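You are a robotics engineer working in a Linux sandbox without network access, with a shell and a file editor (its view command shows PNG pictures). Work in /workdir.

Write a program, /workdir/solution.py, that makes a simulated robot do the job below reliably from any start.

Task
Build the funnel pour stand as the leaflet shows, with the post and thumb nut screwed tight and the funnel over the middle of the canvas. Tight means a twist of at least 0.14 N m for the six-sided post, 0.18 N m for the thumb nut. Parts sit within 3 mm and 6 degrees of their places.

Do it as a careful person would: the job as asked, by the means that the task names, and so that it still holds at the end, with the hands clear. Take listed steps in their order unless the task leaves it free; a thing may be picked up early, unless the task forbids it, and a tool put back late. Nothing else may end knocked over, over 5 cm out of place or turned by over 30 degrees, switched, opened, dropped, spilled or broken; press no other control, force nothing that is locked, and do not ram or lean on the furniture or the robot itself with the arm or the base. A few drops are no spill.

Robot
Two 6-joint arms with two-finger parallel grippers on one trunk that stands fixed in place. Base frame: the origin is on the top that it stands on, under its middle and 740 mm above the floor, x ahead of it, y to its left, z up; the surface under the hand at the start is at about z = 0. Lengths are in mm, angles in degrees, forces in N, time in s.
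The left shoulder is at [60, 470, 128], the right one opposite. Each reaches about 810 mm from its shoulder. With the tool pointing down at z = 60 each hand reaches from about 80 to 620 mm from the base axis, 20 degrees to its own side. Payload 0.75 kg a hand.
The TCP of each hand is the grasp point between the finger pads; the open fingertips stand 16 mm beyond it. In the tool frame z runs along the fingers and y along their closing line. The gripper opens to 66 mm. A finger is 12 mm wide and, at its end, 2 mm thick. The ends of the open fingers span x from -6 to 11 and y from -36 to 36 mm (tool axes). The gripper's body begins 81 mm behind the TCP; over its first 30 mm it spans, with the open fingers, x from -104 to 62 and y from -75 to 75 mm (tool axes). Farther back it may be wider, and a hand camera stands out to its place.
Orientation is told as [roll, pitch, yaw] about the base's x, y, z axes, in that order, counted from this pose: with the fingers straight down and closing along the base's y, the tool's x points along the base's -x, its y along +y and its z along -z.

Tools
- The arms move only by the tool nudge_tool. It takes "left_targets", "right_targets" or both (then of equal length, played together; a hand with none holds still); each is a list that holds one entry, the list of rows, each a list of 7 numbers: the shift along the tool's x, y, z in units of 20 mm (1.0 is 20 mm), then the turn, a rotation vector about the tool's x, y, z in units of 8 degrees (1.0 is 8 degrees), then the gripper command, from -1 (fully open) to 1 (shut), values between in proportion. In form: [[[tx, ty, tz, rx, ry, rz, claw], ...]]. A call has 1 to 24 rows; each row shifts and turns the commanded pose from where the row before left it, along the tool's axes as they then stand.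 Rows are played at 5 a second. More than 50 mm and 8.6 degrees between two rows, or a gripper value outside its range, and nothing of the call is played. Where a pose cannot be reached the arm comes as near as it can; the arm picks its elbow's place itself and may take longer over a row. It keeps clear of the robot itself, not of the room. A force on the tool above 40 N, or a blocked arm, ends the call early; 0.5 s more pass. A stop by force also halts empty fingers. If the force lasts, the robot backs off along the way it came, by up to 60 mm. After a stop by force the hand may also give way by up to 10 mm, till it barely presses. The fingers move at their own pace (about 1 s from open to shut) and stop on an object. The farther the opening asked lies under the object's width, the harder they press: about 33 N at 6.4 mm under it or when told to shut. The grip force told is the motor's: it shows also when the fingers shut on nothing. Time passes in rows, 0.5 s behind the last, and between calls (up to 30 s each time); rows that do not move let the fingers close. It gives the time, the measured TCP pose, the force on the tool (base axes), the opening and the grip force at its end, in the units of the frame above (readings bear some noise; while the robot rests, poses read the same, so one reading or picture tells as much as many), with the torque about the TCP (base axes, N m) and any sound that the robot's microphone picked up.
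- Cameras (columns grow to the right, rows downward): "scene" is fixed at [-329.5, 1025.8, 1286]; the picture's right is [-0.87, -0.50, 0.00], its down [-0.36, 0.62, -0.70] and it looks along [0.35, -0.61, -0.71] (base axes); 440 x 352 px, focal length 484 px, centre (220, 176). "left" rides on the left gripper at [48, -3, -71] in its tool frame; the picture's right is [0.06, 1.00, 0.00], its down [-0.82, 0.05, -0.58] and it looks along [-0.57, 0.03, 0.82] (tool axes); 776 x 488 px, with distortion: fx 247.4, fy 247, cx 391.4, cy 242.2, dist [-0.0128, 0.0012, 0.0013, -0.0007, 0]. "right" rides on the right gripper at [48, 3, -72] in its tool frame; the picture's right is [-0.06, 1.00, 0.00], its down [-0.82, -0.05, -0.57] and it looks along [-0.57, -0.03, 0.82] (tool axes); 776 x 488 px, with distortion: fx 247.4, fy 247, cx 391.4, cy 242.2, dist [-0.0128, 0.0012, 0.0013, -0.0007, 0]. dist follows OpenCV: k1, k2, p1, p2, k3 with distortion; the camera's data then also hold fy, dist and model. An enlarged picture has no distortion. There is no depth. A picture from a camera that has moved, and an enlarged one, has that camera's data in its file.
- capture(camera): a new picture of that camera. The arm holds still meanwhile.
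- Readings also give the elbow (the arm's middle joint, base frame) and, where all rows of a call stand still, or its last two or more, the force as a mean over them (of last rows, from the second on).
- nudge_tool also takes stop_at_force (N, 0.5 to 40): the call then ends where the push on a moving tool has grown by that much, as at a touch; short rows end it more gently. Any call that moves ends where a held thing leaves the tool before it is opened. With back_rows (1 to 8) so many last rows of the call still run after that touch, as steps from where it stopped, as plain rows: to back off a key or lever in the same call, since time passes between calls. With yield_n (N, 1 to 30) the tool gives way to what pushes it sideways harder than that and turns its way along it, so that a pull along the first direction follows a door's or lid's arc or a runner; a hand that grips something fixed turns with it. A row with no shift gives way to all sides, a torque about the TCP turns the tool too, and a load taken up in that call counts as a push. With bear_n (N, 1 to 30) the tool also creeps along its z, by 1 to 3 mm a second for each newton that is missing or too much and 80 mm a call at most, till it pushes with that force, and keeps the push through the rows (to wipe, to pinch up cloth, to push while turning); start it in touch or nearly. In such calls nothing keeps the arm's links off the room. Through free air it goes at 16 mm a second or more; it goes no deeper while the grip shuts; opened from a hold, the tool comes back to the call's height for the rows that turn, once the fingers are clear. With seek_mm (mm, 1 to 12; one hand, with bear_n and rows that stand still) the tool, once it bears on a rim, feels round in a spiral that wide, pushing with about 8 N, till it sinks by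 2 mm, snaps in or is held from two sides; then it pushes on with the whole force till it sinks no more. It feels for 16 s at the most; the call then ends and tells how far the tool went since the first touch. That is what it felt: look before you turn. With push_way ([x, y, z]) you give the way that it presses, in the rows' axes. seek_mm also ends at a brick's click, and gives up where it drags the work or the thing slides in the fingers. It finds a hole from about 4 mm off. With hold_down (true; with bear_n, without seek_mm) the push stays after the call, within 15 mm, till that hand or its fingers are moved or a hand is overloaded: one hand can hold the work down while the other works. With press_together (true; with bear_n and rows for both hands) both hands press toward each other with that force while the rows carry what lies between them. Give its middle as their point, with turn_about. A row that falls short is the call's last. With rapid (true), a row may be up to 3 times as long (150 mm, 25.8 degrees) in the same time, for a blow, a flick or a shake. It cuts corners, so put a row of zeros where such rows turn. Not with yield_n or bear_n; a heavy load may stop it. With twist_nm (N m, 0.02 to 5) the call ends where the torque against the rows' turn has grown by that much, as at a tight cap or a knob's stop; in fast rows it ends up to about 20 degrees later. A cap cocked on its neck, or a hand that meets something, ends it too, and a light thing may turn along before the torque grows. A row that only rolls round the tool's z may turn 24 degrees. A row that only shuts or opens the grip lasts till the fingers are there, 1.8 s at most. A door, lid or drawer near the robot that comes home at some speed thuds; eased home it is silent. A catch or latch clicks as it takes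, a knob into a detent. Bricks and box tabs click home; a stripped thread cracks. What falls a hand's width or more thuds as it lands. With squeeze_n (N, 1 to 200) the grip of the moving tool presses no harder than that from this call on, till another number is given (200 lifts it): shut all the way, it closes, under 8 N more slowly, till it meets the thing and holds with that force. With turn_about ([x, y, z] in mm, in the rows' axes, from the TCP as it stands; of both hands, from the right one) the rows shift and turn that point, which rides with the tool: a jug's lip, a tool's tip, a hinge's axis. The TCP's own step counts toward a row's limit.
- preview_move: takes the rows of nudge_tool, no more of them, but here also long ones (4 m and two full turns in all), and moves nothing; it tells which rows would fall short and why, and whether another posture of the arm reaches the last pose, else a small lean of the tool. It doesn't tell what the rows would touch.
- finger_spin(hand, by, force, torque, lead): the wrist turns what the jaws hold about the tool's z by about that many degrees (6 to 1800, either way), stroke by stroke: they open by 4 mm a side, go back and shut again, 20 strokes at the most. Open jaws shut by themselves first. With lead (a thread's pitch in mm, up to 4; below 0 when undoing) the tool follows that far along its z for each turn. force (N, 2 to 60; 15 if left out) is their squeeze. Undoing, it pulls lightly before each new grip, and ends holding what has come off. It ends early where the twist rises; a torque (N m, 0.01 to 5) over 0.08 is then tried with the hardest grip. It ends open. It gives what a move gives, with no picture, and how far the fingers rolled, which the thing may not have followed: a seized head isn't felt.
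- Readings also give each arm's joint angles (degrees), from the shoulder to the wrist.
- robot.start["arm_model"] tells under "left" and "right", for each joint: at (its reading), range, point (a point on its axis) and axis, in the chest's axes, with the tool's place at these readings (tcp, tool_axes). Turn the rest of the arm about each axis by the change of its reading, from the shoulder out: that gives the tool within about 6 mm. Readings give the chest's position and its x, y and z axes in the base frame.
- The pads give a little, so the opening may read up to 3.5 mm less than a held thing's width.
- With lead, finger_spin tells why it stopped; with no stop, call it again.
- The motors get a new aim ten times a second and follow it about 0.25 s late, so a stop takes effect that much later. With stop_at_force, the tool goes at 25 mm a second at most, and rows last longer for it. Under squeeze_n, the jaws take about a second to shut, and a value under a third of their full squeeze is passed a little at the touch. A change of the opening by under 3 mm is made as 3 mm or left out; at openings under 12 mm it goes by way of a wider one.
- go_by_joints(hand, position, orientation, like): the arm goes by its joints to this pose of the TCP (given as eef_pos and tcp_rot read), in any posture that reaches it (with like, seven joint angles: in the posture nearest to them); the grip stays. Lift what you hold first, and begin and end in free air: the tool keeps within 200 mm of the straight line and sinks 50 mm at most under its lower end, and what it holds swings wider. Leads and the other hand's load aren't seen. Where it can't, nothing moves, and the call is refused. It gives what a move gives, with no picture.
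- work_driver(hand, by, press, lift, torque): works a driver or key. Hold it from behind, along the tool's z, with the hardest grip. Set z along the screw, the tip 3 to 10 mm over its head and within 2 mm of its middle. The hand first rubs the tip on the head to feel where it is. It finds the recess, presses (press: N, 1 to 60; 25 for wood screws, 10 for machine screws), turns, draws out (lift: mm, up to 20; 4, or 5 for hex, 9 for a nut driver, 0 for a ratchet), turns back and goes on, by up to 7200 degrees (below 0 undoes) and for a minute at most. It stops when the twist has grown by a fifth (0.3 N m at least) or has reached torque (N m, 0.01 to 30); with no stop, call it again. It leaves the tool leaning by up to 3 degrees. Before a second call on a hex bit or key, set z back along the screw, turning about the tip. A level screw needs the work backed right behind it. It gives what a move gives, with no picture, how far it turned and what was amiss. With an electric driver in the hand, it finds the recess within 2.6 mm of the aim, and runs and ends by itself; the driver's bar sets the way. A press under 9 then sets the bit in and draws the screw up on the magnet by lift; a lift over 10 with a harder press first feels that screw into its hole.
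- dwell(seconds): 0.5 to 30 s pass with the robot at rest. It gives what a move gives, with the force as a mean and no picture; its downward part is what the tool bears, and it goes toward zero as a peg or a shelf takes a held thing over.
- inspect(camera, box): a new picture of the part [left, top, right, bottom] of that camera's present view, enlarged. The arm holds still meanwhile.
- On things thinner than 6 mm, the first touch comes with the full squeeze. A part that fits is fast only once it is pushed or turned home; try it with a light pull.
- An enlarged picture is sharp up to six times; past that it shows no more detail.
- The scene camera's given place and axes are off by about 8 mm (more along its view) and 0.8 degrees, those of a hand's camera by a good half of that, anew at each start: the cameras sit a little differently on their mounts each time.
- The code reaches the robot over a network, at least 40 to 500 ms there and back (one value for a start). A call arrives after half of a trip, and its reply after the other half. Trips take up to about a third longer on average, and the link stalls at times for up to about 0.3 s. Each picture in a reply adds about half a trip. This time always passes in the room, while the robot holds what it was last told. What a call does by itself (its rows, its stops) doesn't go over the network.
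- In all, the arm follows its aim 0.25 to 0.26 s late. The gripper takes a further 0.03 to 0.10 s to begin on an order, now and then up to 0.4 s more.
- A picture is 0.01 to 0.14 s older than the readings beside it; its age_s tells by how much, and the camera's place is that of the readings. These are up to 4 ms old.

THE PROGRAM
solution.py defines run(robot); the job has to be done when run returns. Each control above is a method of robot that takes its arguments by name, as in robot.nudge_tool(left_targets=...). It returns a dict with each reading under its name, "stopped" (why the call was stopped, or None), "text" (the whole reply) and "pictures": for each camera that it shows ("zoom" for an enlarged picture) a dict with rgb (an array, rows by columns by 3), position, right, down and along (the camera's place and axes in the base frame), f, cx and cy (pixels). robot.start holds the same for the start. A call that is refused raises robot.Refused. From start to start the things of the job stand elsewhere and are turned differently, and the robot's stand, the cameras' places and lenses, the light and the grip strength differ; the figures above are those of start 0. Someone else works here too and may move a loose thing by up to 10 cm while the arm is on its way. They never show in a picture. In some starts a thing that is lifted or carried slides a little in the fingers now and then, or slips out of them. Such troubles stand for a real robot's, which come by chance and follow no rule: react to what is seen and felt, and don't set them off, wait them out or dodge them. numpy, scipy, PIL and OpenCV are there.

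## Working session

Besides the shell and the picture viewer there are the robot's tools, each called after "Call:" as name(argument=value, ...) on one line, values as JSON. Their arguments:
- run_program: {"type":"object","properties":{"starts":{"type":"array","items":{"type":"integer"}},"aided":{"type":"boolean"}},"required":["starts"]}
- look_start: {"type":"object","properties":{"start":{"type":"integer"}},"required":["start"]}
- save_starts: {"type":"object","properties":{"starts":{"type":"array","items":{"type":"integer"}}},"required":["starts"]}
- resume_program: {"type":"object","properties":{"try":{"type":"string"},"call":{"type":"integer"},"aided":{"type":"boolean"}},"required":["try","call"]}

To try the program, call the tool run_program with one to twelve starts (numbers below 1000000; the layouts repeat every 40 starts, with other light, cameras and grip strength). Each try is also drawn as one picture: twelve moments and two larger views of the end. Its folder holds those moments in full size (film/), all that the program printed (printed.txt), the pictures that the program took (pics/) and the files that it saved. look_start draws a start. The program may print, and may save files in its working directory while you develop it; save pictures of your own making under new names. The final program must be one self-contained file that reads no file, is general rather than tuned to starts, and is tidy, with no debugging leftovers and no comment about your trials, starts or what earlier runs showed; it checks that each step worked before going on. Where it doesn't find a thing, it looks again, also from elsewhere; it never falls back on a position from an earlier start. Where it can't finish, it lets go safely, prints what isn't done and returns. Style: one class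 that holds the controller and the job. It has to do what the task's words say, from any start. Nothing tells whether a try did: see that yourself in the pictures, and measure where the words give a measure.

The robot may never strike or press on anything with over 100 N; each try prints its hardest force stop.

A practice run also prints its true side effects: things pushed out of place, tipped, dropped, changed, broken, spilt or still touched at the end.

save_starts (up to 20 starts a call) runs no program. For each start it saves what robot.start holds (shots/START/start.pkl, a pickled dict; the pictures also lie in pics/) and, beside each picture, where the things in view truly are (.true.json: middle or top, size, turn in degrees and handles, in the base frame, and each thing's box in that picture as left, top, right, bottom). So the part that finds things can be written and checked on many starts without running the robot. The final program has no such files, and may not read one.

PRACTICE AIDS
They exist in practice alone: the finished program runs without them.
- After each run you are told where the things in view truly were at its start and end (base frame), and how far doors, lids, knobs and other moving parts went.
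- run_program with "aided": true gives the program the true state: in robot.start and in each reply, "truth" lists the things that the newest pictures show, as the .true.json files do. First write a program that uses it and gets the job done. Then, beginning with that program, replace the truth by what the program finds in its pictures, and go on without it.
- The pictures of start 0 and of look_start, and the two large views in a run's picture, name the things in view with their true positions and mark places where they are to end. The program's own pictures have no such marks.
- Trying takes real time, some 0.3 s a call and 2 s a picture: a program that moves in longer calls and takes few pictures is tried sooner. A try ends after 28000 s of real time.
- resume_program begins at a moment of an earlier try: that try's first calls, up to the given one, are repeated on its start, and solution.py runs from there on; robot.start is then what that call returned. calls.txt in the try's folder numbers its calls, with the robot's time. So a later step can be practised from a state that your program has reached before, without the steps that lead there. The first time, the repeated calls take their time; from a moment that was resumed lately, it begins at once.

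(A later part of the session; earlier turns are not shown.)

```bash
cd /workdir; cut -c1-150 runs/028_start3/out.txt | tail -n +14 | grep -v "on_seat False\|confirm\|install riser\|track_pan True\|find riser\|take_hold\|insert " | awk '!(/find/ && /      /)'
```

```text
#57   STEP 2
#57   place_pan
#57     plan_pan_place [194.4 -13.3   0. ] t0 h-94 
#57     shove 200.0
#66       STOP stopped in row 14 (left hand): the arm was blocked; the commanded pose is now the measured
#67       STOP stopped in row 14 (left hand): the arm was blocked; the commanded pose is now the measured
#68       STOP stopped in row 12 (left hand): the arm was blocked; the commanded pose is now the measured
#69       STOP stopped in row 12 (left hand): the arm was blocked; the commanded pose is now the measured
#70       STOP stopped in row 12 (left hand): the arm was blocked; the commanded pose is now the measured
#73     = left from [444.8  37.   26.8] lean 15>-94 by [-88.7 -15.2   0. ] got [-72.3  -6.8   0. ] 
#78     plan_pan_place [202.8 -10.2  -0.7] t0 h-97 
#78     shove 200.0
#90       STOP stopped in row 17 (left hand): the arm was blocked; the commanded pose is now the measured
#91       STOP stopped in row 19 (left hand): the arm was blocked; the commanded pose is now the measured
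#94     = left from [371.6   8.4  25. ] lean 0>-146 by [-59.8 -21.5   0. ] got [-58.1 -22.9   0. ] 
#99     plan_pan_place [205.2  -9.8  -0.9] t0 h-98 
#99   STEP 3
#109    plan_move left 0.0 pick [409.3 333.2  30.5] lean 0>93 place [224.4  48.1  31.1] lean 0>167  
#123      measure_grip in tool [-0.9  0.2 23.8] axis [ -4.1   0.1 -99.9] 0.76 
#129      lower True miss [-0.  -1.1  0.1] F[ 1.1 -3.5  8.5] gap 23.1 
#141    on_seat True [-0.3  0.3  0.7] 
#141  STEP 4
#149    plan_move left 0.0 pick [399.9 169.3  29.9] lean 0>-13 place [207.2 -71.2  32.2] lean 0>45  
#167      measure_grip in tool [ 0.5  0.3 23.6] axis [ -4.   -0.1 -99.9] 0.72 
#173      STOP stopped in row 3 (left hand): it sank and bears again, or is held from two sides; the comm ouch: [-1.1, 2.4, -11.3]
#176      STOP stopped in row 3 (left hand): it sank and bears again, or is held from two sides; the comm touch: [-0.6, 1.3, -8.6]
#176      lower True miss [-0.3 -1.1 -0.2] F[-1.8  7.4 -0.5] gap 22.6 
#188    on_seat True [ 0.9 -0.4  0.6] 
#188  STEP 5
#198    plan_move left 0.5 pick [371.1 225.1  29.3] lean 15>176 place [152.8  60.2  32.1] lean 15>-83  
#217      measure_grip in tool [ 5.8  0.3 24.5] axis [-32.6   0.2 -94.5] 0.72 
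#223      lower True miss [ 0.3 -1.2  0.5] F[ 0.7  0.6 13.4] gap 22.4 
#235    on_seat True [0.6 0.4 0.4] 
#235  STEP 6
#243    plan_move left 0.9 pick [266.2 180.9  29.8] lean 15>80 place [135.5 -59.7  32.1] lean 15>-82  
#259      measure_grip in tool [ 4.3  0.4 23.1] axis [-28.8  -1.  -95.8] 0.67 
#265      lower True miss [-0.   0.2  0.7] F[-0.9  1.   9.3] gap 23.3 
#277    on_seat True [ 0.1 -0.9  0.8] 
#277  STEP 7
#277  install_canvas
#287    find canvas [299.1 277.4  42. ] t0 h89 0.73/0.87 
#287    move_canvas canvas
#287      plan_canvas 4.8 pick [299.7 214.2  50. ] lean 90>79 tilt 30 place [187.1  57.2  46.1] lean 90>-108 tilt 25 (4s)
#305      measure_grip in tool [14.2 -8.2 66.9] axis [  0.2 100.    0.6] 0.73 
#321    find canvas [182.7  -1.6  39. ] t0 h-99 0.65/0.20 
#321    shove 0.0
#334    = left from [192.7  86.4  58.9] lean 1>-27 by [ -1.5 -11.3   0. ] got [ -1.8 -12.6   0. ] 
#343    find canvas [184.5  -7.5  38.6] t0 h-97 0.68/0.18 
#343    shove 0.0
#356    = left from [247.2 -15.4  59.8] lean 1>-33 by [-10.5   1.5  -0.1] got [-11.8   0.5   0. ] 
#366    find canvas [179.1  -6.7  39. ] t0 h-98 0.68/0.19 
#366  STEP 8
#366  install post
#374    find post [ 405.8 -333.6    7.2] t0 h0 0.71/0.16 
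#374    plan_move right 0.0 pick [ 405.6 -333.7   82.2] lean 0>17 place [283.7 -20.1  88.7] lean 1>-38  
#393      measure_grip in tool [-0.   0.1 74.1] axis [  -1.5    0.8 -100. ] 0.82 
#399      lower True miss [-0.  0.  1.] F[ 2.7  4.7 11. ] gap 20.2 
#403    route NONE [285.  -21.5 133.4] lean 1>-142 -> [283.3 -49.1 240.7] lean 10>90 
#403    SETBACK there is no free way
#403  recover
#406  STEP 8
#406  install post
#415    find post [284.9 -20.8  12.8] t0 h47 0.64/0.21 
#415    on_seat True [-0.5  0.7  3.5] 
#415  tighten post
#455    STOP stopped in row 6 (right hand): the torque grew by the amount asked; the commanded pose is 
#455    roll q5 -55 T[-23.  19.   8.] F[3.1 5.  3.5] gap 20.7 
#465    STOP stopped in row 5 (right hand): the torque grew by the amount asked; the commanded pose is 
#465    roll q5 -105 T[-60. -37. -12.] F[1.7 4.8 1.5] gap 21.4 
#467    STOP stopped in row 3 (right hand): the torque grew by the amount asked; the commanded pose is 
#467    roll q5 -98 T[-37. -71. -24.] F[1.9 5.  2.4] gap 20.7 
#479  find post [282.6 -23.1   8.5] t1 h-52 0.65/0.12 
#479  STEP 9
#479  install sleeve
#487    find sleeve [ 351.8 -170.2    4.4] t4 h-53 0.56/0.24 
#487    plan_move right 1.0 pick [ 349.9 -171.9   40. ] lean 22>-19 place [283.4 -25.8 112.2] lean 23>65  
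#503      measure_grip in tool [13.9  0.3 30.1] axis [-35.5   1.5 -93.5] 0.89 
#503      track_base [284.6 -23.8   7.4] t0 h-52 0.64 
#513      lower True miss [-0.6  0.1  1.3] F[ 0.1 -2.8  7.2] gap 17.9 
#525    find sleeve [284.3 -23.7  76.9] t0 h-13 0.80/0.60 
#525    on_seat True [ 0.3 -0.4  1.2] 
#525  STEP 10
#525  install ring arm
#533    find ring arm [ 363.9 -336.     6.9] t0 h-173 0.74/0.92 
#533    plan_move right 0.0 pick [ 363.9 -335.9   27.8] lean 0>-49 place [284.7 -23.2 146.7] lean 0>-70  
#547      measure_grip in tool [ 1.2  0.2 18.9] axis [ -3.5   2.3 -99.9] 0.49 
#547      track_base [284.8 -23.8   6.1] t0 h-53 0.51 
#557      STOP stopped in row 3 (right hand): it sank and bears again, or is held from two sides; the com uch: [-0.9, -1.0, -18.9]
#560      lower False miss [-0.8 -0.7  3. ] F[ 1.8  8.2 19.3] gap 21.4 
#564      measure_grip in tool [-0.8 -0.3 20.8] axis [ -1.9   5.9 -99.8] 0.78 
#564      track_base [285.2 -24.1   6. ] t0 h-54 0.54 
#574      lower True miss [0.7 0.2 1.6] F[ 6.   9.5 13.2] gap 21.2 
#586    find ring arm [284.5 -24.7 127.4] t3 h180 0.63/0.68 
#586    on_seat True [ 0.9  2.1 -1. ] 
#586  STEP 11
#586  install nut
#594    find nut [ 153.4 -287.1    0.8] t2 h-111 0.78/0.92 
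#594    plan_move right 0.0 pick [ 153.2 -287.2   19.8] lean 0>106 place [285.2 -22.5 172.4] lean 0>-143  
#608      measure_grip in tool [ 0.8  0.5 19.6] axis [  -0.4    0.8 -100. ] 0.82 
#608      track_base [284.5 -25.4   7.6] t0 h-54 0.55 
#613      lower True miss [ 0.4  0.1 -0.1] F[ 4.8  8.7 14.4] gap 28.9 
#626    find nut [285.3 -24.2 153.1] t1 h56 0.77/0.86 
#626    on_seat True [-1.   2.2  7.1] 
#626  tighten nut
#680    STOP stopped in row 18 (right hand): the torque grew by the amount asked; the commanded pose is
#680    roll q5 18 T[-25.  23. -13.] F[3.2 7.4 3.6] gap 27.0 
#682    STOP stopped in row 3 (right hand): the torque grew by the amount asked; the commanded pose is 
#682    roll q5 20 T[-21.  24.  -8.] F[3.6 9.5 5.5] gap 27.0 
#694  find nut [284.3 -25.6 146.4] t1 h-126 0.65/0.54 
#702  find ring arm [285.  -25.9 126.8] t0 h178 0.71/0.69 
#702  ring_offset 6.80 
#702  shove 15.0
#716  = left from [180.1 -21.8 143.9] lean 0>-88 by [ 1.2 12.4  0. ] got [ 1.4 14.   0. ] 
#716  tighten nut
#727    STOP stopped in row 5 (right hand): the torque grew by the amount asked; the commanded pose is 
#727    roll q5 -108 T[-30.  25.  -5.] F[3.4 8.4 2.6] gap 27.0 
#729    STOP stopped in row 3 (right hand): the torque grew by the amount asked; the commanded pose is 
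#729    roll q5 -106 T[-30.  26. -10.] F[5.  8.6 4.4] gap 27.0 
#741  find ring arm [285.4 -25.9 128. ] t1 h170 0.67/0.64 
#741  ring_offset -1.24 
#741  shove 15.0
#756  = left from [181.9  -8.  144.6] lean 0>62 by [ -1.6 -16.9   0. ] got [ -0.5 -13.8  -0. ] 
#756  tighten nut
#765    STOP stopped in row 7 (right hand): the torque grew by the amount asked; the commanded pose is 
#765    roll q5 -64 T[  2.   9. -11.] F[3.  8.3 3.3] gap 27.0 
#767    STOP stopped in row 3 (right hand): the torque grew by the amount asked; the commanded pose is 
#767    roll q5 -63 T[-22.   9. -10.] F[4.  9.  3.8] gap 27.0 
#779  find ring arm [285.  -25.7 127.3] t1 h171 0.66/0.63 
#779  ring_offset -0.10 
#779  STEP 12
#779  install funnel
#787    find funnel [ 416.2 -171.8   12.6] t73 h20 0.65/0.83 
#787    plan_move right 8.4 pick [ 463.9 -135.3   36.3] lean 29>-71 place [176.8 -11.9 149.7] lean 68>36  
#801      measure_grip in tool [-58.7  -0.2  29.3] axis [ 93.2   1.7 -36.3] 0.70 
#801      track_base [285.6 -26.2 127.4] t0 h170 0.83 
#807      lower True miss [0.1 1.  0.7] F[-0.5  0.1  6.6] gap 53.6 
#810    route NONE [142.6 -34.7 166.4] lean 70>35 -> [153.7  -5.8 235.3] lean 10>-0 
#810    SETBACK there is no free way
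#810  recover
#812  STEP 12
#812  install funnel
#812    route NONE [108.6 -58.3 180.7] lean 70>35 -> [153.7  -5.8 235.3] lean 10>-0 
#812    SETBACK there is no free way
#812  recover
#814  STEP 12
#814  install funnel
#822    find funnel [181.9  -8.   85.9] t0 h72 0.62/0.77 (3s)
#822    on_seat True [-2.1 -0.7  0.9] 
#822  STEP 13
#822  install divider
#830    find divider [ 346.4 -258.2    7.1] t0 h-75 0.73/0.91 
#830    plan_move right 0.0 pick [ 346.3 -258.2   51.1] lean 0>14 place [182.2  -8.4 182.9] lean 1>123  
#847      measure_grip in tool [-1.3  0.9 45.1] axis [   0.6   -0.8 -100. ] 0.86 
#847      track_base [181.8  -8.   85.6] t0 h-43 0.57 
#857      STOP stopped in row 3 (right hand): it sank and bears again, or is held from two sides; the com  touch: [0.4, 1.0, -6.9]
#860      lower True miss [ 0.7  5.2 -2.1] F[ -2.5 -10.7   6.2] gap 12.4 
#872    find divider [185.5   0.  136.6] t4 h164 0.30/0.20 
#872    find divider [281.6 -78.5   7.6] t32 h-158 0.30/0.28 
#872    search divider
#960      SETBACK the divider isn't to be found
#960  recover
#962  STEP 13
#962  install divider
#971    find divider [180.1 -21.  146.7] t39 h172 0.70/0.91 
#971    plan_move left 0.8 pick [184.4   4.3 182.1] lean 24>-101 place [182.5  -5.4 182.5] lean 14>-98  
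#988      measure_grip in tool [10.   0.4 47.2] axis [-23.2  -0.5 -97.3] 0.79 
#988      track_base [182.6  -5.5  85.7] t1 h-43 0.26 
#994      STOP stopped in row 3 (left hand): it sank and bears again, or is held from two sides; the comm ouch: [2.7, -0.5, -10.9]
#997      STOP stopped in row 3 (left hand): it sank and bears again, or is held from two sides; the comm ouch: [-3.0, -6.6, -8.8]
#997      lower False miss [ -1.8 -12.4  -2.6] F[ 1.2 -2.2  2.4] gap 12.6 
#1003     measure_grip in tool [27.8  0.9 31.3] axis [-82.6  -1.9 -56.3] 0.80 
#1003     track_base [181.4  -7.2  85.5] t1 h-42 0.64 
#1010     STOP stopped in row 3 (left hand): it sank and bears again, or is held from two sides; the comm  touch: [1.5, 0.8, -5.4]
#1013     STOP stopped in row 3 (left hand): it sank and bears again, or is held from two sides; the comm touch: [-0.8, 1.6, -5.6]
#1013     lower False miss [ 0.  -3.7  6.6] F[ 1.   0.7 -1. ] gap 12.6 
#1017     measure_grip in tool [17.3  0.2 40.4] axis [-50.    0.1 -86.6] 0.81 
#1017     track_pan False [206.  -12.8  -0.1] t0 h-99 0.00/0.00 
#1017     SETBACK the pan has moved
#1017 recover
#1018   set_down left
#1024     measure_grip in tool [16.9  0.4 40.9] axis [-48.7  -0.6 -87.3] 0.83 
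#1028 STEP 13
#1028 install divider
#1037   find divider [155.9 205.4   0.6] t0 h20 0.79/0.94 
#1037   plan_move left 0.0 pick [155.9 205.4  44.6] lean 0>147 place [181.2  -6.2 182.5] lean 0>-81  
#1053     measure_grip in tool [ 1.3  0.4 42.3] axis [   0.5   -0.5 -100. ] 0.77 
#1053     track_base [181.3  -7.5  85.5] t0 h-42 0.33 
#1062     STOP stopped in row 3 (left hand): it sank and bears again, or is held from two sides; the comm touch: [2.0, -4.7, -7.0]
#1062     lower False miss [ 1.8 -4.7 13.6] F[ 2.7 -9.6  4.5] gap 12.6 
#1067     measure_grip in tool [10.3  1.6 40.5] axis [-29.3  -4.2 -95.5] 0.74 
#1067     track_base [180.3 -10.3  85.7] t0 h-42 0.72 
#1074     lower True miss [-0.9 -1.1 -0.7] F[ 2.3 -8.9  9.2] gap 12.6 
#1086   find divider [180.1 -11.2 137.6] t0 h171 0.86/0.90 
#1086   on_seat True [ 0.9 -0.3 -1.8] 
#1086 STEP 14
#1086 STEP 15
#1087 END t=1966 cpu=139 mem=386
```

```bash
cd /workdir; ls; wc -l src/*.py; ls runs | tail -5; ls dev
```

```text
dev
pics
runs
shots
solution.py
src
start0
  214 src/a_geometry.py
  110 src/b_shapes.py
   99 src/c_parts.py
  175 src/d_vision.py
  179 src/e_find.py
  348 src/f_plan.py
  638 src/m_control.py
 1763 total
027_start3
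027_start36
028_start2
028_start3
028_start36
007_start2.ba
007_start2.cal
007_start2.poses
007_start39.ba
007_start39.cal
007_start39.poses
025_1.cal
025_1.things
025_11.cal
025_11.things
025_13.cal
025_13.things
025_18.cal
025_18.things
025_2.cal
025_2.things
025_22.cal
025_22.things
025_24.cal
025_24.things
025_27.cal
025_27.things
025_28.cal
025_28.things
025_39.cal
025_39.things
025_5.cal
025_5.things
025_9.cal
025_9.things
M.py
R.py
Rold.py
S.py
__pycache__
build.py
c.py
cold.py
ed.py
kin.py
lib0.py
mk.py
mont.py
p1.py
p10.py
p11.py
p12.py
p2.py
p3.py
p4.py
p5.py
p6.py
p7.py
p8.py
p9.py
pc.py
pics.py
t1.py
t10.py
t11.py
t12.py
t13.py
t14.py
t15.py
t16.py
t17.py
t18.py
t19.py
t2.py
t3.py
t4.py
t5.py
t6.py
t7.py
t8.py
t9.py
tail.py
tail_old.py
truth.py
u1.py
u10.py
u11.py
u12.py
u2.py
u3.py
u4.py
u5.py
u6.py
u7.py
u8.py
u9.py
v1.py
v10.py
v11.py
v12.py
v2.py
v3.py
v4.py
v5.py
v6.py
v7.py
v8.py
v9.py
vis.py
```

```bash
cd /workdir; sed -n 1,520p src/m_control.py
```

```text
# ---------------------------------------------------------------- the controller and the job

PARTS = ["canvas", "funnel", "ring arm", "divider", "nut", "sleeve"] + 4 * ["riser"]
# What a part is put on, the point of that which it aims at, and the part's pose from there in the pan's axes.
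SEATS = {"canvas": ("pan", MIDDLE, shift(30 * Z)), "post": ("pan", STUD, np.eye(4)),
         "sleeve": ("post", 151 * Z, shift(-83 * Z)), "ring arm": ("post", 151 * Z, shift(-33 * Z) @ turn(Z, -82)),
         "nut": ("post", 151 * Z, shift(-13 * Z)), "funnel": ("ring arm", 105 * X, shift(-42 * Z)),
         "divider": ("funnel", 74 * Z, shift(-21 * Z))}
SURVEY = [(0, 0, 0, 0, 420), (-110, -20, 10, -20, 340), (-80, 0, 110, -10, 330), (30, 20, 70, 0, 340),
          (110, 10, -10, 20, 360), (0, -20, -100, 15, 350), (70, -170, -60, 15, 340), (-40, -230, -120, 20, 350),
          (-20, -240, -10, 5, 340)]
FLAT = (30, 30, 0.01, 0.01, 0.01, 8)
LEAD = np.array([14, 5, 5, 2, 2, 2])


class Setback(Exception):
    """A step went wrong. It may be tried again from a fresh look."""


def check(good, trouble):
    if not good:
        raise Setback(trouble)
    return good


class FunnelStand:
    def __init__(self, robot):
        self.robot = robot
        self.left, self.right = self.arms = [make_arm(robot.start, hand) for hand in ("left", "right")]
        self.fixtures, self.parts, self.pan = [], [], None
        self.cloths = np.zeros((0, 3))
        self.note(robot.start)

    # ------------------------------------------------------------ what is where

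    def things(self, *but):
        """Everything known on the table, but for these and for what the hands hold."""
        but = [*but, *(arm.held for arm in self.arms)]
        return [thing for thing in [*self.fixtures, self.pan, *self.parts] if thing and all(thing is not b for b in but)]

    def blockers(self, *but):
        held = [arm.held for arm in self.arms if arm.held and all(arm.held is not b for b in but)]
        return [thing for thing in self.things(*but) if thing.name != "board"] + held

    def scene(self, *but):
        return make_scene(self.things(*but), np.vstack([self.cloths, ROBOT]))

    def named(self, name):
        return next(thing for thing in [*self.fixtures, self.pan, *self.parts] if thing.name == name)

    def arm_for(self, point):
        return min(self.arms, key=lambda arm: length(arm.shoulder - point))

    def move_pan(self, pose):
        """Takes the pan, and what is built on it, to have that pose."""
        for part in self.parts:
            if part.built:
                part.pose = pose @ inverse(self.pan.pose) @ part.pose
        self.pan.pose = pose

    # ------------------------------------------------------------ moving

    def note(self, reply):
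        self.reading = reply
        for arm in self.arms:
            arm.q = told_joints(arm, read_pose(reply, arm.hand))
            arm.gap = reply[arm.hand + "_finger_gap"]
            arm.tool = true_tool(arm, arm.q)
            if arm.held:
                arm.held.pose = arm.tool @ arm.grip

    def send(self, arm, moves, **options):
        """Plays the rows; tells why the robot stopped short, if it did."""
        rows = [[*(move[:3] / 20).tolist(), *(move[3:] / 8).tolist(), float(arm.claw)] for move in moves]
        self.note(self.robot.nudge_tool(**{arm.hand + "_targets": [rows]}, **options))
        stopped = self.reading["stopped"]
        if stopped:
            arm.play = -joint_slack(arm, arm.q)[0]
        if arm.held and ("left the tool" in str(stopped) or arm.gap < arm.width - 8):
            name, arm.held = arm.held.name, None
            raise Setback(f"the {name} slipped from the fingers")
        return stopped

    def follow(self, arm, path, touching=False):
        """Leads the joints through a list of angles, ahead of them by their sag and by the play of their friction."""
        path = np.vstack([arm.q, path])
        sag, most = joint_slack(arm, path)
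        plays = [arm.play]
        for step, limit in zip(np.diff(path, axis=0), most[1:]):
            play, way = np.clip(plays[-1], -limit, limit), np.sign(step)
            plays.append(play + (way * limit - play) * ramp(abs(step), 0, 0.08))
        poses = told_tool(arm, path + plays + sag)
        moves = []
        for move in inverse(poses[:-1]) @ poses[1:]:
            count = 1 + int(max(length(move[:3, 3]) / 48, length(twist_of(move)[3:]) / 8.3))
            parts = np.array([motion(twist_of(move) * k / count) for k in range(count + 1)])
            moves += [twist_of(part) for part in inverse(parts[:-1]) @ parts[1:]]
        for first in range(0, len(moves), 24):
            stopped = self.send(arm, moves[first:first + 24])
            if stopped:
                check(touching, f"the {arm.hand} arm was stopped: {stopped}")
                return
        arm.play = path[-1] + plays[-1] - arm.q
        if not touching:
            sliding = way * (arm.q - path[max(0, len(path) - 4)]) > 0.1
            arm.play = np.where(sliding, way * limit, np.clip(arm.play, -limit, limit))

    def glide(self, arm, goal, stride=12, touching=False):
        """Moves the tool in a straight line, by about that many mm a row."""
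        move = twist_of(inverse(arm.tool) @ goal)
        count = 2 + int(max(length(move[:3]) / stride, length(move[3:]) / min(stride, 6)))
        path = joints_for(arm, np.array([between(arm.tool, goal, (k + 1) / count) for k in range(count)]))
        check(abs(np.diff([arm.q, *path], axis=0)).max() < 40 and leeway(arm, path[-1]) > -4, "a pose is out of reach")
        self.follow(arm, path, touching)

    def settle(self, arm, goal, within=0.8):
        for _ in range(4):
            if length(twist_of(inverse(arm.tool) @ goal) * [1, 1, 0.5, 0.8, 0.8, 0.5]) < within:
                break
            self.glide(arm, goal)

    def sweep(self, arm, corners):
        """Moves the joints together, from one set of angles to the next."""
        path, pace = [arm.q], (18, 5) if arm.held else (30, 6.5)
        for corner in corners:
            poses = told_tool(arm, np.linspace(path[-1], corner, 21))
            moves = np.array([twist_of(move) for move in inverse(poses[:-1]) @ poses[1:]])
            count = 1 + int(20 * (length(moves.reshape(-1, 2, 3)) / pace).max())
            path += [*np.linspace(path[-1], corner, count + 1)[1:], corner]
        self.follow(arm, path[1:])

    def travel(self, arm, goal):
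        """Goes to a pose in free air by a way that is clear, the other arm having made room."""
        for other in self.arms:
            if other is not arm:
                self.park(other)
        arm.parked = False
        self.sweep(arm, check(route(arm, self.scene(), goal), "there is no free way"))

    def park(self, arm):
        if not arm.parked:
            self.sweep(arm, check(route(arm, self.scene(), tool_pose((200, arm.side * 350, 260))), "there is no free way"))
            arm.parked = True

    def set_gap(self, arm, gap, squeeze=200):
        if arm.claw != 1 - gap / 33:
            arm.claw = 1 - gap / 33
            self.send(arm, np.zeros((2, 6)), squeeze_n=squeeze)

    def back_off(self, arm, by=45):
        """Draws the hand back along its fingers, as far as the arm reaches."""
        self.glide(arm, within_reach(arm, arm.tool @ shift(-by * Z), 0), 8)

    def release(self, arm, gap):
        arm.held = None
        self.glide(arm, arm.tool)
        self.set_gap(arm, gap)
        self.back_off(arm)

    def roll(self, arm, degrees, **options):
        """Turns the wrist alone; tells why it stopped short, if it did."""
        count = int(np.clip(abs(degrees) / 5, 1, 24))
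        return self.send(arm, count * [np.r_[0, 0, 0, 0, 0, degrees / count]], **options)

    # ------------------------------------------------------------ looking

    def look(self, arm, thing=None, below=0):
        """The hand's picture and, if a thing is given, an enlarged one of it and of so much under it."""
        self.note(self.robot.dwell(seconds=0.5))
        views = [make_view(self.robot.capture(camera=arm.hand)["pictures"][arm.hand], arm, self.reading)]
        if thing:
            margins = np.vstack([14 * STAR, 8 * STAR - below * Z])
            pixels = project(views[0], apply(thing.pose, thing.shape.corners)[:, None] + margins).reshape(-1, 2)
            box = np.clip([pixels.min(0), pixels.max(0)], 0, views[0].size).round().astype(int)
            if 8 < np.ptp(box, axis=0).min() and np.ptp(box, axis=0).max() < 420:
                reply = self.robot.inspect(camera=arm.hand, box=box.ravel().tolist())
                views.append(make_view(reply["pictures"]["zoom"], arm, self.reading))
        return views

    def look_round(self, point, distance, count, thing=None):
        """Pictures of a place from several sides."""
        arm, views = self.arm_for(point), []
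        for _ in range(count):
            eyes = [view.eye for view in views[::-1]]
            self.travel(arm, plan_sight(arm, self.scene(), self.blockers(thing), point, distance, eyes))
            self.set_gap(arm, OPEN)
            views += self.look(arm, thing)
        return views

    def scan(self, arm):
        """Looks over the arm's side of the table, and learns the arm's errors from the board that lies there."""
        board, views = make_thing("board", shift((330, arm.side * 265, 0))), []
        set_errors(arm, np.zeros(18))
        arm.parked = False
        for x, y, yaw, lean, distance in SURVEY:
            tool = sight(arm, board.pose[:3, 3] + (x, arm.side * y, 0), arm.side * yaw, lean, distance)
            self.sweep(arm, [joints_for(arm, within_reach(arm, tool))])
            views += self.look(arm)
            arm.tint = find_tint(views)
            if len(views) == 1:
                board.pose = find_flat("board", views, [], [(180, 500), sorted(arm.side * np.array([100, 450]))])
            calibrate([arm], [board], views, (40, 30, 20, 10, 6) if len(views) < 5 else (15, 6))
            self.note(self.reading)
        self.sweep(arm, [joints_for(arm, tool_pose((200, arm.side * 350, 260)))])
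        return board, views

    def survey(self):
        """Finds out how the arms truly stand, and where everything is."""
        self.fixtures, self.parts, self.pan = [], [], None
        self.park(self.left)
        (funnel_board, views), (riser_board, more) = self.scan(self.right), self.scan(self.left)
        views, boards = views + more, [funnel_board, riser_board]
        centre = (funnel_board.pose + riser_board.pose)[:2, 3] / 2
        tray = make_thing("tray", find_flat("tray", views, [], centre[:, None] + [(-150, 120), (-70, 70)]))
        calibrate(self.arms, [*boards, tray], views, (25, 15, 10, 6, 4, 3, 2, 1.5, 1.5))
        self.note(self.reading)
        check(min(support(mark, views, [])[0] for mark in (*boards, tray)) > 0.45, "the boards and the pan aren't found")
        near = best_views(views, middle_of(tray), [])
        self.pan = make_thing("pan", max(tray.pose @ turn(Z, steps(0, 270, 90)),
                                         key=lambda pose: support(make_thing("pegs", pose), near, [])[0]))
        self.pan_yaw = heading(self.pan.pose[:3, 0])
        leaflets = [make_thing("leaflet", shift([*centre + (270, y), 0])) for y in steps(-60, 60, 30)]
        for leaflet in leaflets:
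            fit(leaflet, views, [], FLAT, 25)
        leaflet = max(leaflets, key=lambda leaflet: sum(support(leaflet, views, [])))
        self.fixtures = [*boards, leaflet, make_thing("block", riser_board.pose @ shift((-40, 0, 6))),
                         make_thing("holder", funnel_board.pose @ shift((75, 60, 6))),
                         make_thing("peg", funnel_board.pose @ shift((90, -22, 6))),
                         make_thing("peg", funnel_board.pose @ shift((90, -80, 6)))]
        self.parts = [make_thing("post", self.fixtures[-1].pose, SEATS["post"])]
        self.cloths = find_cloths(views)
        for name in PARTS:
            board = riser_board if name in ("riser", "canvas") else funnel_board
            own = [view for view in views if view.arm is self.arm_for(middle_of(board))]
            self.parts.append(make_thing(name, board.pose @ shift(-300 * Z), SEATS.get(name)))
            if not self.detect(self.parts[-1], own, middle_of(board), 220, 0.3):
                self.search(self.parts[-1])

    def detect(self, part, views, point, radius, least=0.42, poses=()):
        """Looks for the part in these views, within that radius of the point; tells whether it is found."""
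        blockers, area = self.blockers(part), point[:2, None] + [-radius, radius]
        masks = blockers + [make_thing("cover", self.pan.pose)] * (part.name in ("riser", "canvas", "post"))
        levels = [0] + [48] * any(other.name == "canvas" and other.built for other in self.parts)
        spots = [spot for level in levels for spot in likely_spots(part.name, views, masks, area, level, 1 + (radius > 50) * 2)]
        found = find(part.name, views, blockers, spots, poses)
        if found and found.score[0] > least:
            part.pose = tidied(found)
            return True
        return False

    def search(self, part):
        """Looks for a part that isn't where it was: first near there, then all over the table."""
        part.built = False
        last = np.clip(middle_of(part), (180, -420, 15), (430, 420, 15))
        for point in [last, *sorted(grid((200, 400), (-380, -130, 130, 380), [15]).reshape(-1, 3), key=lambda p: length(p - last))]:
            if self.detect(part, self.look_round(point, 280, 3), point, 190):
                return
        raise Setback(f"the {part.name} isn't to be found")

    def study(self, part):
        """Measures a part's pose from two sides, and follows up any neighbour that has moved."""
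        for _ in range(3):
            views = self.look_round(middle_of(part), 130 + 1.3 * part.shape.radius, 2, part)
            if length(middle_of(part)[:2] - self.pan.pose[:2, 3]) < 120:
                self.track_pan(views)
            if self.detect(part, views, middle_of(part), 25, poses=[part.pose]):
                break
            if not self.detect(part, views, middle_of(part), 130):
                self.search(part)
        else:
            raise Setback(f"the {part.name} can't be made out")
        for other in self.parts:
            if other is not part and not other.built and gone(other, views, self.blockers(other)):
                if not self.detect(other, views, middle_of(other), 130):
                    self.search(other)

    def track_pan(self, views):
        """Fits the pan to these views; tells whether they bear it out."""
        level, blockers = shift(self.pan.pose[:3, 3] * [1, 1, 0]) @ turn(Z, heading(self.pan.pose[:3, 0])), self.blockers(self.pan)
        pans = [make_thing("pan", level) for _ in range(2)]
        fit(pans[1], views[::2], blockers, FLAT, 25)
        for pan in pans:
            seek(pan, views, blockers, (2.5, 2.5, 1, 0.15, 0.15, 1))
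            pan.score = support(pan, views, blockers)
        pan = max(pans, key=merit)
        if merit(pan) > 1.15:
            self.move_pan(pan.pose)
        return merit(pan) > 1.15

    def track_base(self, part, views):
        """Fits the pan, and what the part is to be put on, to these views."""
        check(self.track_pan(views), "the pan has moved")
        base = self.named(part.seat[0])
        if base is not self.pan:
            seen = make_thing(base.name, base.pose)
            seek(seen, views, self.blockers(base), (1, 1, 0.3, 0.2, 0.2, 1))
            if support(seen, views, self.blockers(base))[0] > 0.4:
                base.pose = seen.pose

    def study_pan(self):
        for count in (1, 2, 3):
            views = self.look_round(middle_of(self.pan), 250 + 30 * count, count, self.pan)
            if self.track_pan(views):
                return
            pose = find_flat("tray", views, self.blockers(self.pan), self.pan.pose[:2, 3:] + [-120, 120])
            self.move_pan(pose @ turn(Z, 90 * round(heading((inverse(pose) @ self.pan.pose)[:3, 0]) / 90)))
            if self.track_pan(views):
                return
        raise Setback("the pan isn't to be found")

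    def confirm(self, arm, part):
        """A last look, from just before the grasp, that the part is still there."""
        views, seen = self.look(arm, part)[-1:], make_thing(part.name, part.pose)
        seek(seen, views, self.blockers(part), (2, 2, 0.2, 0.3, 0.3, 2))
        check(support(seen, views, self.blockers(part))[0] > 0.42, f"the {part.name} has moved")
        part.pose = seen.pose

    def measure_grip(self, arm, views):
        """Finds how the part sits in the fingers."""
        part, blockers = arm.held, self.blockers(arm.held)
        best, most = None, 0.35
        for slide, tilt in grid((0, 7, -7), (0, 18, -18)).reshape(-1, 2):
            guess = make_thing(part.name, arm.tool @ shift(slide * Z) @ turn(Y, tilt) @ arm.grip)
            seek(guess, views, blockers, (2.5, 0.2 + part.shape.radius / 40, 2.5, 1.5, 7, 1.5), arm.tool[:3, :3])
            score = support(guess, views, blockers)[0]
            if score > most:
                best, most = guess, score + 0.03
            if most > 0.7:
                break
        part.pose = check(best, f"the {part.name} can't be made out in the fingers").pose
        arm.grip = inverse(arm.tool) @ part.pose

    # ------------------------------------------------------------ handling

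    def take_hold(self, arm, part, width, squeeze=200):
        self.set_gap(arm, 0, squeeze)
        check(abs(arm.gap - width) < 6, f"the fingers missed the {part.name}")
        arm.held, arm.grip, arm.width, part.built = part, inverse(arm.tool) @ part.pose, arm.gap, False

    def pick(self, arm, part, grasp):
        grip = GRIPS[part.name]
        self.travel(arm, part.pose @ grasp @ BACK)
        self.set_gap(arm, OPEN)
        self.confirm(arm, part)
        self.set_gap(arm, grip.wide)
        self.settle(arm, part.pose @ grasp @ shift(-25 * Z), 1.2)
        self.glide(arm, part.pose @ grasp, 6)
        self.settle(arm, part.pose @ grasp, 1.5)
        self.take_hold(arm, part, grip.width, grip.squeeze)
        self.glide(arm, shift(25 * Z) @ arm.tool, 6)

    def seat_of(self, part):
        """Where the part belongs, given how the things under it stand."""
        base, point, pose = part.seat
        return frame(self.pan.pose[:3, :3], apply(self.named(base).pose, point)) @ pose

    def entry_of(self, part):
        """Where the part comes to rest when it is put on: on its seat, or at the start of its thread."""
        return self.seat_of(part) @ shift((THREADS[part.name].travel if part.name in THREADS else 0) * Z)

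    def lower(self, arm, goal, mouth):
        """Lowers what the hand holds through the mouth of its seat and home; tells whether it went."""
        def height():
            return arm.tool[2, 3] - goal[2, 3]

        self.settle(arm, shift((mouth + 11) * Z) @ goal, 1)
        for level in (mouth + 7, mouth + 3.5):
            self.glide(arm, shift(level * Z) @ goal, 3)
        level = mouth + 7
        while level > -3:
            level = level - 12 if level > 14 else -3
            self.glide(arm, shift(level * Z) @ goal, 3, touching=True)
            if height() > max(level, 0) + 3:
                self.glide(arm, shift((level - 3) * Z) @ goal, 3, touching=True)
            if height() > max(level, 0) + 3:
                self.send(arm, np.zeros((3, 6)), bear_n=6, seek_mm=3, push_way=(-arm.tool[2, :3]).tolist())
                miss = (arm.tool - goal)[:3, 3] * [1, 1, 0]
                if height() > max(level, 0) + 3 or length(miss) > 4:
                    return False
                goal, level = shift(miss) @ goal, min(level, height())
        return True

    def insert(self, arm, part, place):
        """Brings the held part over its seat, takes aim there and lowers it, a little aside if it doesn't go."""
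        grip = GRIPS[part.name]
        for aside in np.array([0 * X, 0 * X, X + Y, -X - Y]):
            hover = shift((grip.mouth + 18) * Z) @ tool_at_seat(place, arm.grip, self.entry_of(part), grip.period)
            if length(hover[:2, 3] - arm.tool[:2, 3]) > 12:
                self.travel(arm, hover)
            self.settle(arm, hover, 3)
            views = self.look(arm, part, 30)
            self.measure_grip(arm, views[-1:])
            self.track_base(part, views)
            goal = shift(aside) @ tool_at_seat(place, arm.grip, self.entry_of(part), grip.period)
            check(strain(arm, goal) + crowding(self.scene(), grip.wide, goal) < np.inf, f"the {part.name} is held askew")
            if self.lower(arm, goal, grip.mouth):
                return
            self.glide(arm, shift((goal[2, 3] + grip.mouth + 12 - arm.tool[2, 3]) * Z) @ arm.tool, 5)
        raise Setback(f"the {part.name} won't go on")

    def set_down(self, arm, rest, place):
        """Leaves the held part at a resting pose on the table."""
        part, grip = arm.held, GRIPS[arm.held.name]
        self.travel(arm, shift(20 * Z) @ tool_at_seat(place, arm.grip, rest, grip.period))
        self.measure_grip(arm, self.look(arm, part)[-1:])
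        self.glide(arm, shift(-2 * Z) @ tool_at_seat(place, arm.grip, rest, grip.period), 3, touching=True)
        self.release(arm, grip.wide)

    def shove(self, plan, pinch):
        """Pushes something with the fingers, or pinches it and draws it along; tells how the hand moved.

        The joints are soft, so each is led by as much as it lags.
        """
        arm, goal = check(plan, "there is no room for the hand").arm, plan.move @ plan.tool
        self.travel(arm, plan.tool @ BACK)
        self.set_gap(arm, plan.gap)
        self.settle(arm, plan.tool @ shift(-20 * Z), 1.2)
        self.glide(arm, plan.tool, 6)
        self.settle(arm, plan.tool, 1.5)
        if pinch:
            self.set_gap(arm, 0, pinch)
        start, target, lead = arm.tool, joints_for(arm, goal), np.zeros(6)
        way = length((goal - start)[:2, 3])
        for _ in range(6):
            count = 2 + int(length((true_tool(arm, target + lead) - arm.tool)[:3, 3]) / (2 + way / 12))
            self.follow(arm, np.linspace(arm.q, target + lead, count + 1)[1:], touching=True)
            if dot((goal - arm.tool)[:2, 3], unit((goal - start)[:2, 3])) < 0.4 + way / 20:
                break
            lead = np.clip(lead + 0.9 * (target - arm.q), -LEAD, LEAD)
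        move = shift((arm.tool - start)[:3, 3] * [1, 1, 0])
        self.release(arm, plan.gap)
        return move

    def recover(self):
        """Frees the hands after a setback: sets down what they hold, and draws them back."""
        for arm in self.arms:
            if arm.held:
                self.glide(arm, shift(15 * Z) @ arm.tool, 5)
                rest, place = check(plan_put_aside(arm, self.scene()), "there is no room to put the part down")
                self.set_down(arm, rest, place)
            elif not arm.parked:
                self.release(arm, min(arm.gap + 14, OPEN))

    # ------------------------------------------------------------ the steps of the job

    def place_pan(self):
        """Slides the pan to where both arms can work on it."""
        for _ in range(6):
            goal = plan_pan_place(self.left, self.right, self.pan, self.things(self.pan), self.pan_yaw)
            way = length(twist_of(inverse(self.pan.pose) @ goal) * [1, 1, 0, 0, 0, 2])
            if way < 8:
                return
            plan = plan_drag(self.arms, self.scene(self.pan), self.pan, between(self.pan.pose, goal, min(1, 90 / way)))
            self.move_pan(self.shove(plan, 200) @ self.pan.pose)
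            self.study_pan()

    def on_seat(self, part):
        """Whether the part sits where it belongs; a threaded one anywhere along its thread."""
        miss = inverse(self.seat_of(part)) @ part.pose
        depth = THREADS[part.name].travel if part.name in THREADS else 0
        turned = abs(wrap(heading(miss[:3, 0]), 90)) if part.name == "divider" else 0
        return (length(miss[:2, 3]) < 3 and -2.5 < miss[2, 3] < 2.5 + depth and angle(miss[:3, 2], Z) < 6 and turned < 4)

    def install(self, part):
        """Moves a part onto its seat, by way of a new grasp if need be."""
        for _ in range(6):
            self.study(part)
            part.built = self.on_seat(part)
            if part.built:
                return
            seat = self.entry_of(part)
            plan = check(plan_move(self.arms, self.scene(part), part, seat), f"the {part.name} can't be grasped")
            self.pick(plan.arm, part, plan.grasp)
            if plan.seat is not seat:
                self.set_down(plan.arm, plan.seat, plan.place)
                continue
            self.insert(plan.arm, part, plan.place)
            if part.name in THREADS and lean_of(plan.arm.tool) < 4:
                self.roll(plan.arm, 140 - plan.arm.q[5], twist_nm=THREADS[part.name].twist)
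            self.release(plan.arm, GRIPS[part.name].wide)
        raise Setback(f"the {part.name} doesn't stay on its seat")

    def install_riser(self, pin):
        """Puts on the pin the riser that is easiest to get at."""
        def room(riser):
            return self.scene(riser).tree.query(middle_of(riser) + 15 * Z)[0]

        loose = [part for part in self.parts if part.name == "riser" and not part.built]
        riser = max(loose, key=lambda riser: room(riser) + 1000 * (riser.seat is not None))
        riser.seat = "pan", pin, np.eye(4)
        self.install(riser)

    def move_canvas(self, canvas):
        """Pinches the canvas at an edge, and lays it on the risers, its far edge first."""
        block = self.named("block")
        props = apply(block.pose, block.shape.corners)
        plan = check(plan_canvas(self.left, self.scene(canvas), canvas.pose, props, self.seat_of(canvas)),
                     "the canvas can't be grasped")
        arm, (_, tilt) = plan.arm, plan.pick
        self.travel(arm, shift(-4 * Z) @ canvas_stances(canvas.pose, plan.grasp, props, tilt)[0] @ BACK)
        self.set_gap(arm, OPEN)
        self.confirm(arm, canvas)
        under, holding = canvas_stances(canvas.pose, plan.grasp, props, tilt)
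        self.settle(arm, shift(-4 * Z) @ under @ shift(-35 * Z), 1.5)
        self.glide(arm, shift(-4 * Z) @ under, 6)
        self.glide(arm, between(under, holding, 0.5), 4, touching=True)
        self.take_hold(arm, canvas, 17)
        arm.grip = inverse(plan.grasp)
        self.glide(arm, shift(25 * Z) @ holding, 5)
        arm.width = arm.gap

        spin, tilt = inverse(self.seat_of(canvas)) @ plan.place[0], plan.place[1]

        def stances():
            seat = self.seat_of(canvas)
            short = shift(-8 * unit((seat @ spin @ plan.grasp)[:3, 2]))
            return canvas_stances(short @ seat @ spin, inverse(arm.grip), riser_tops(short @ seat), tilt)
```

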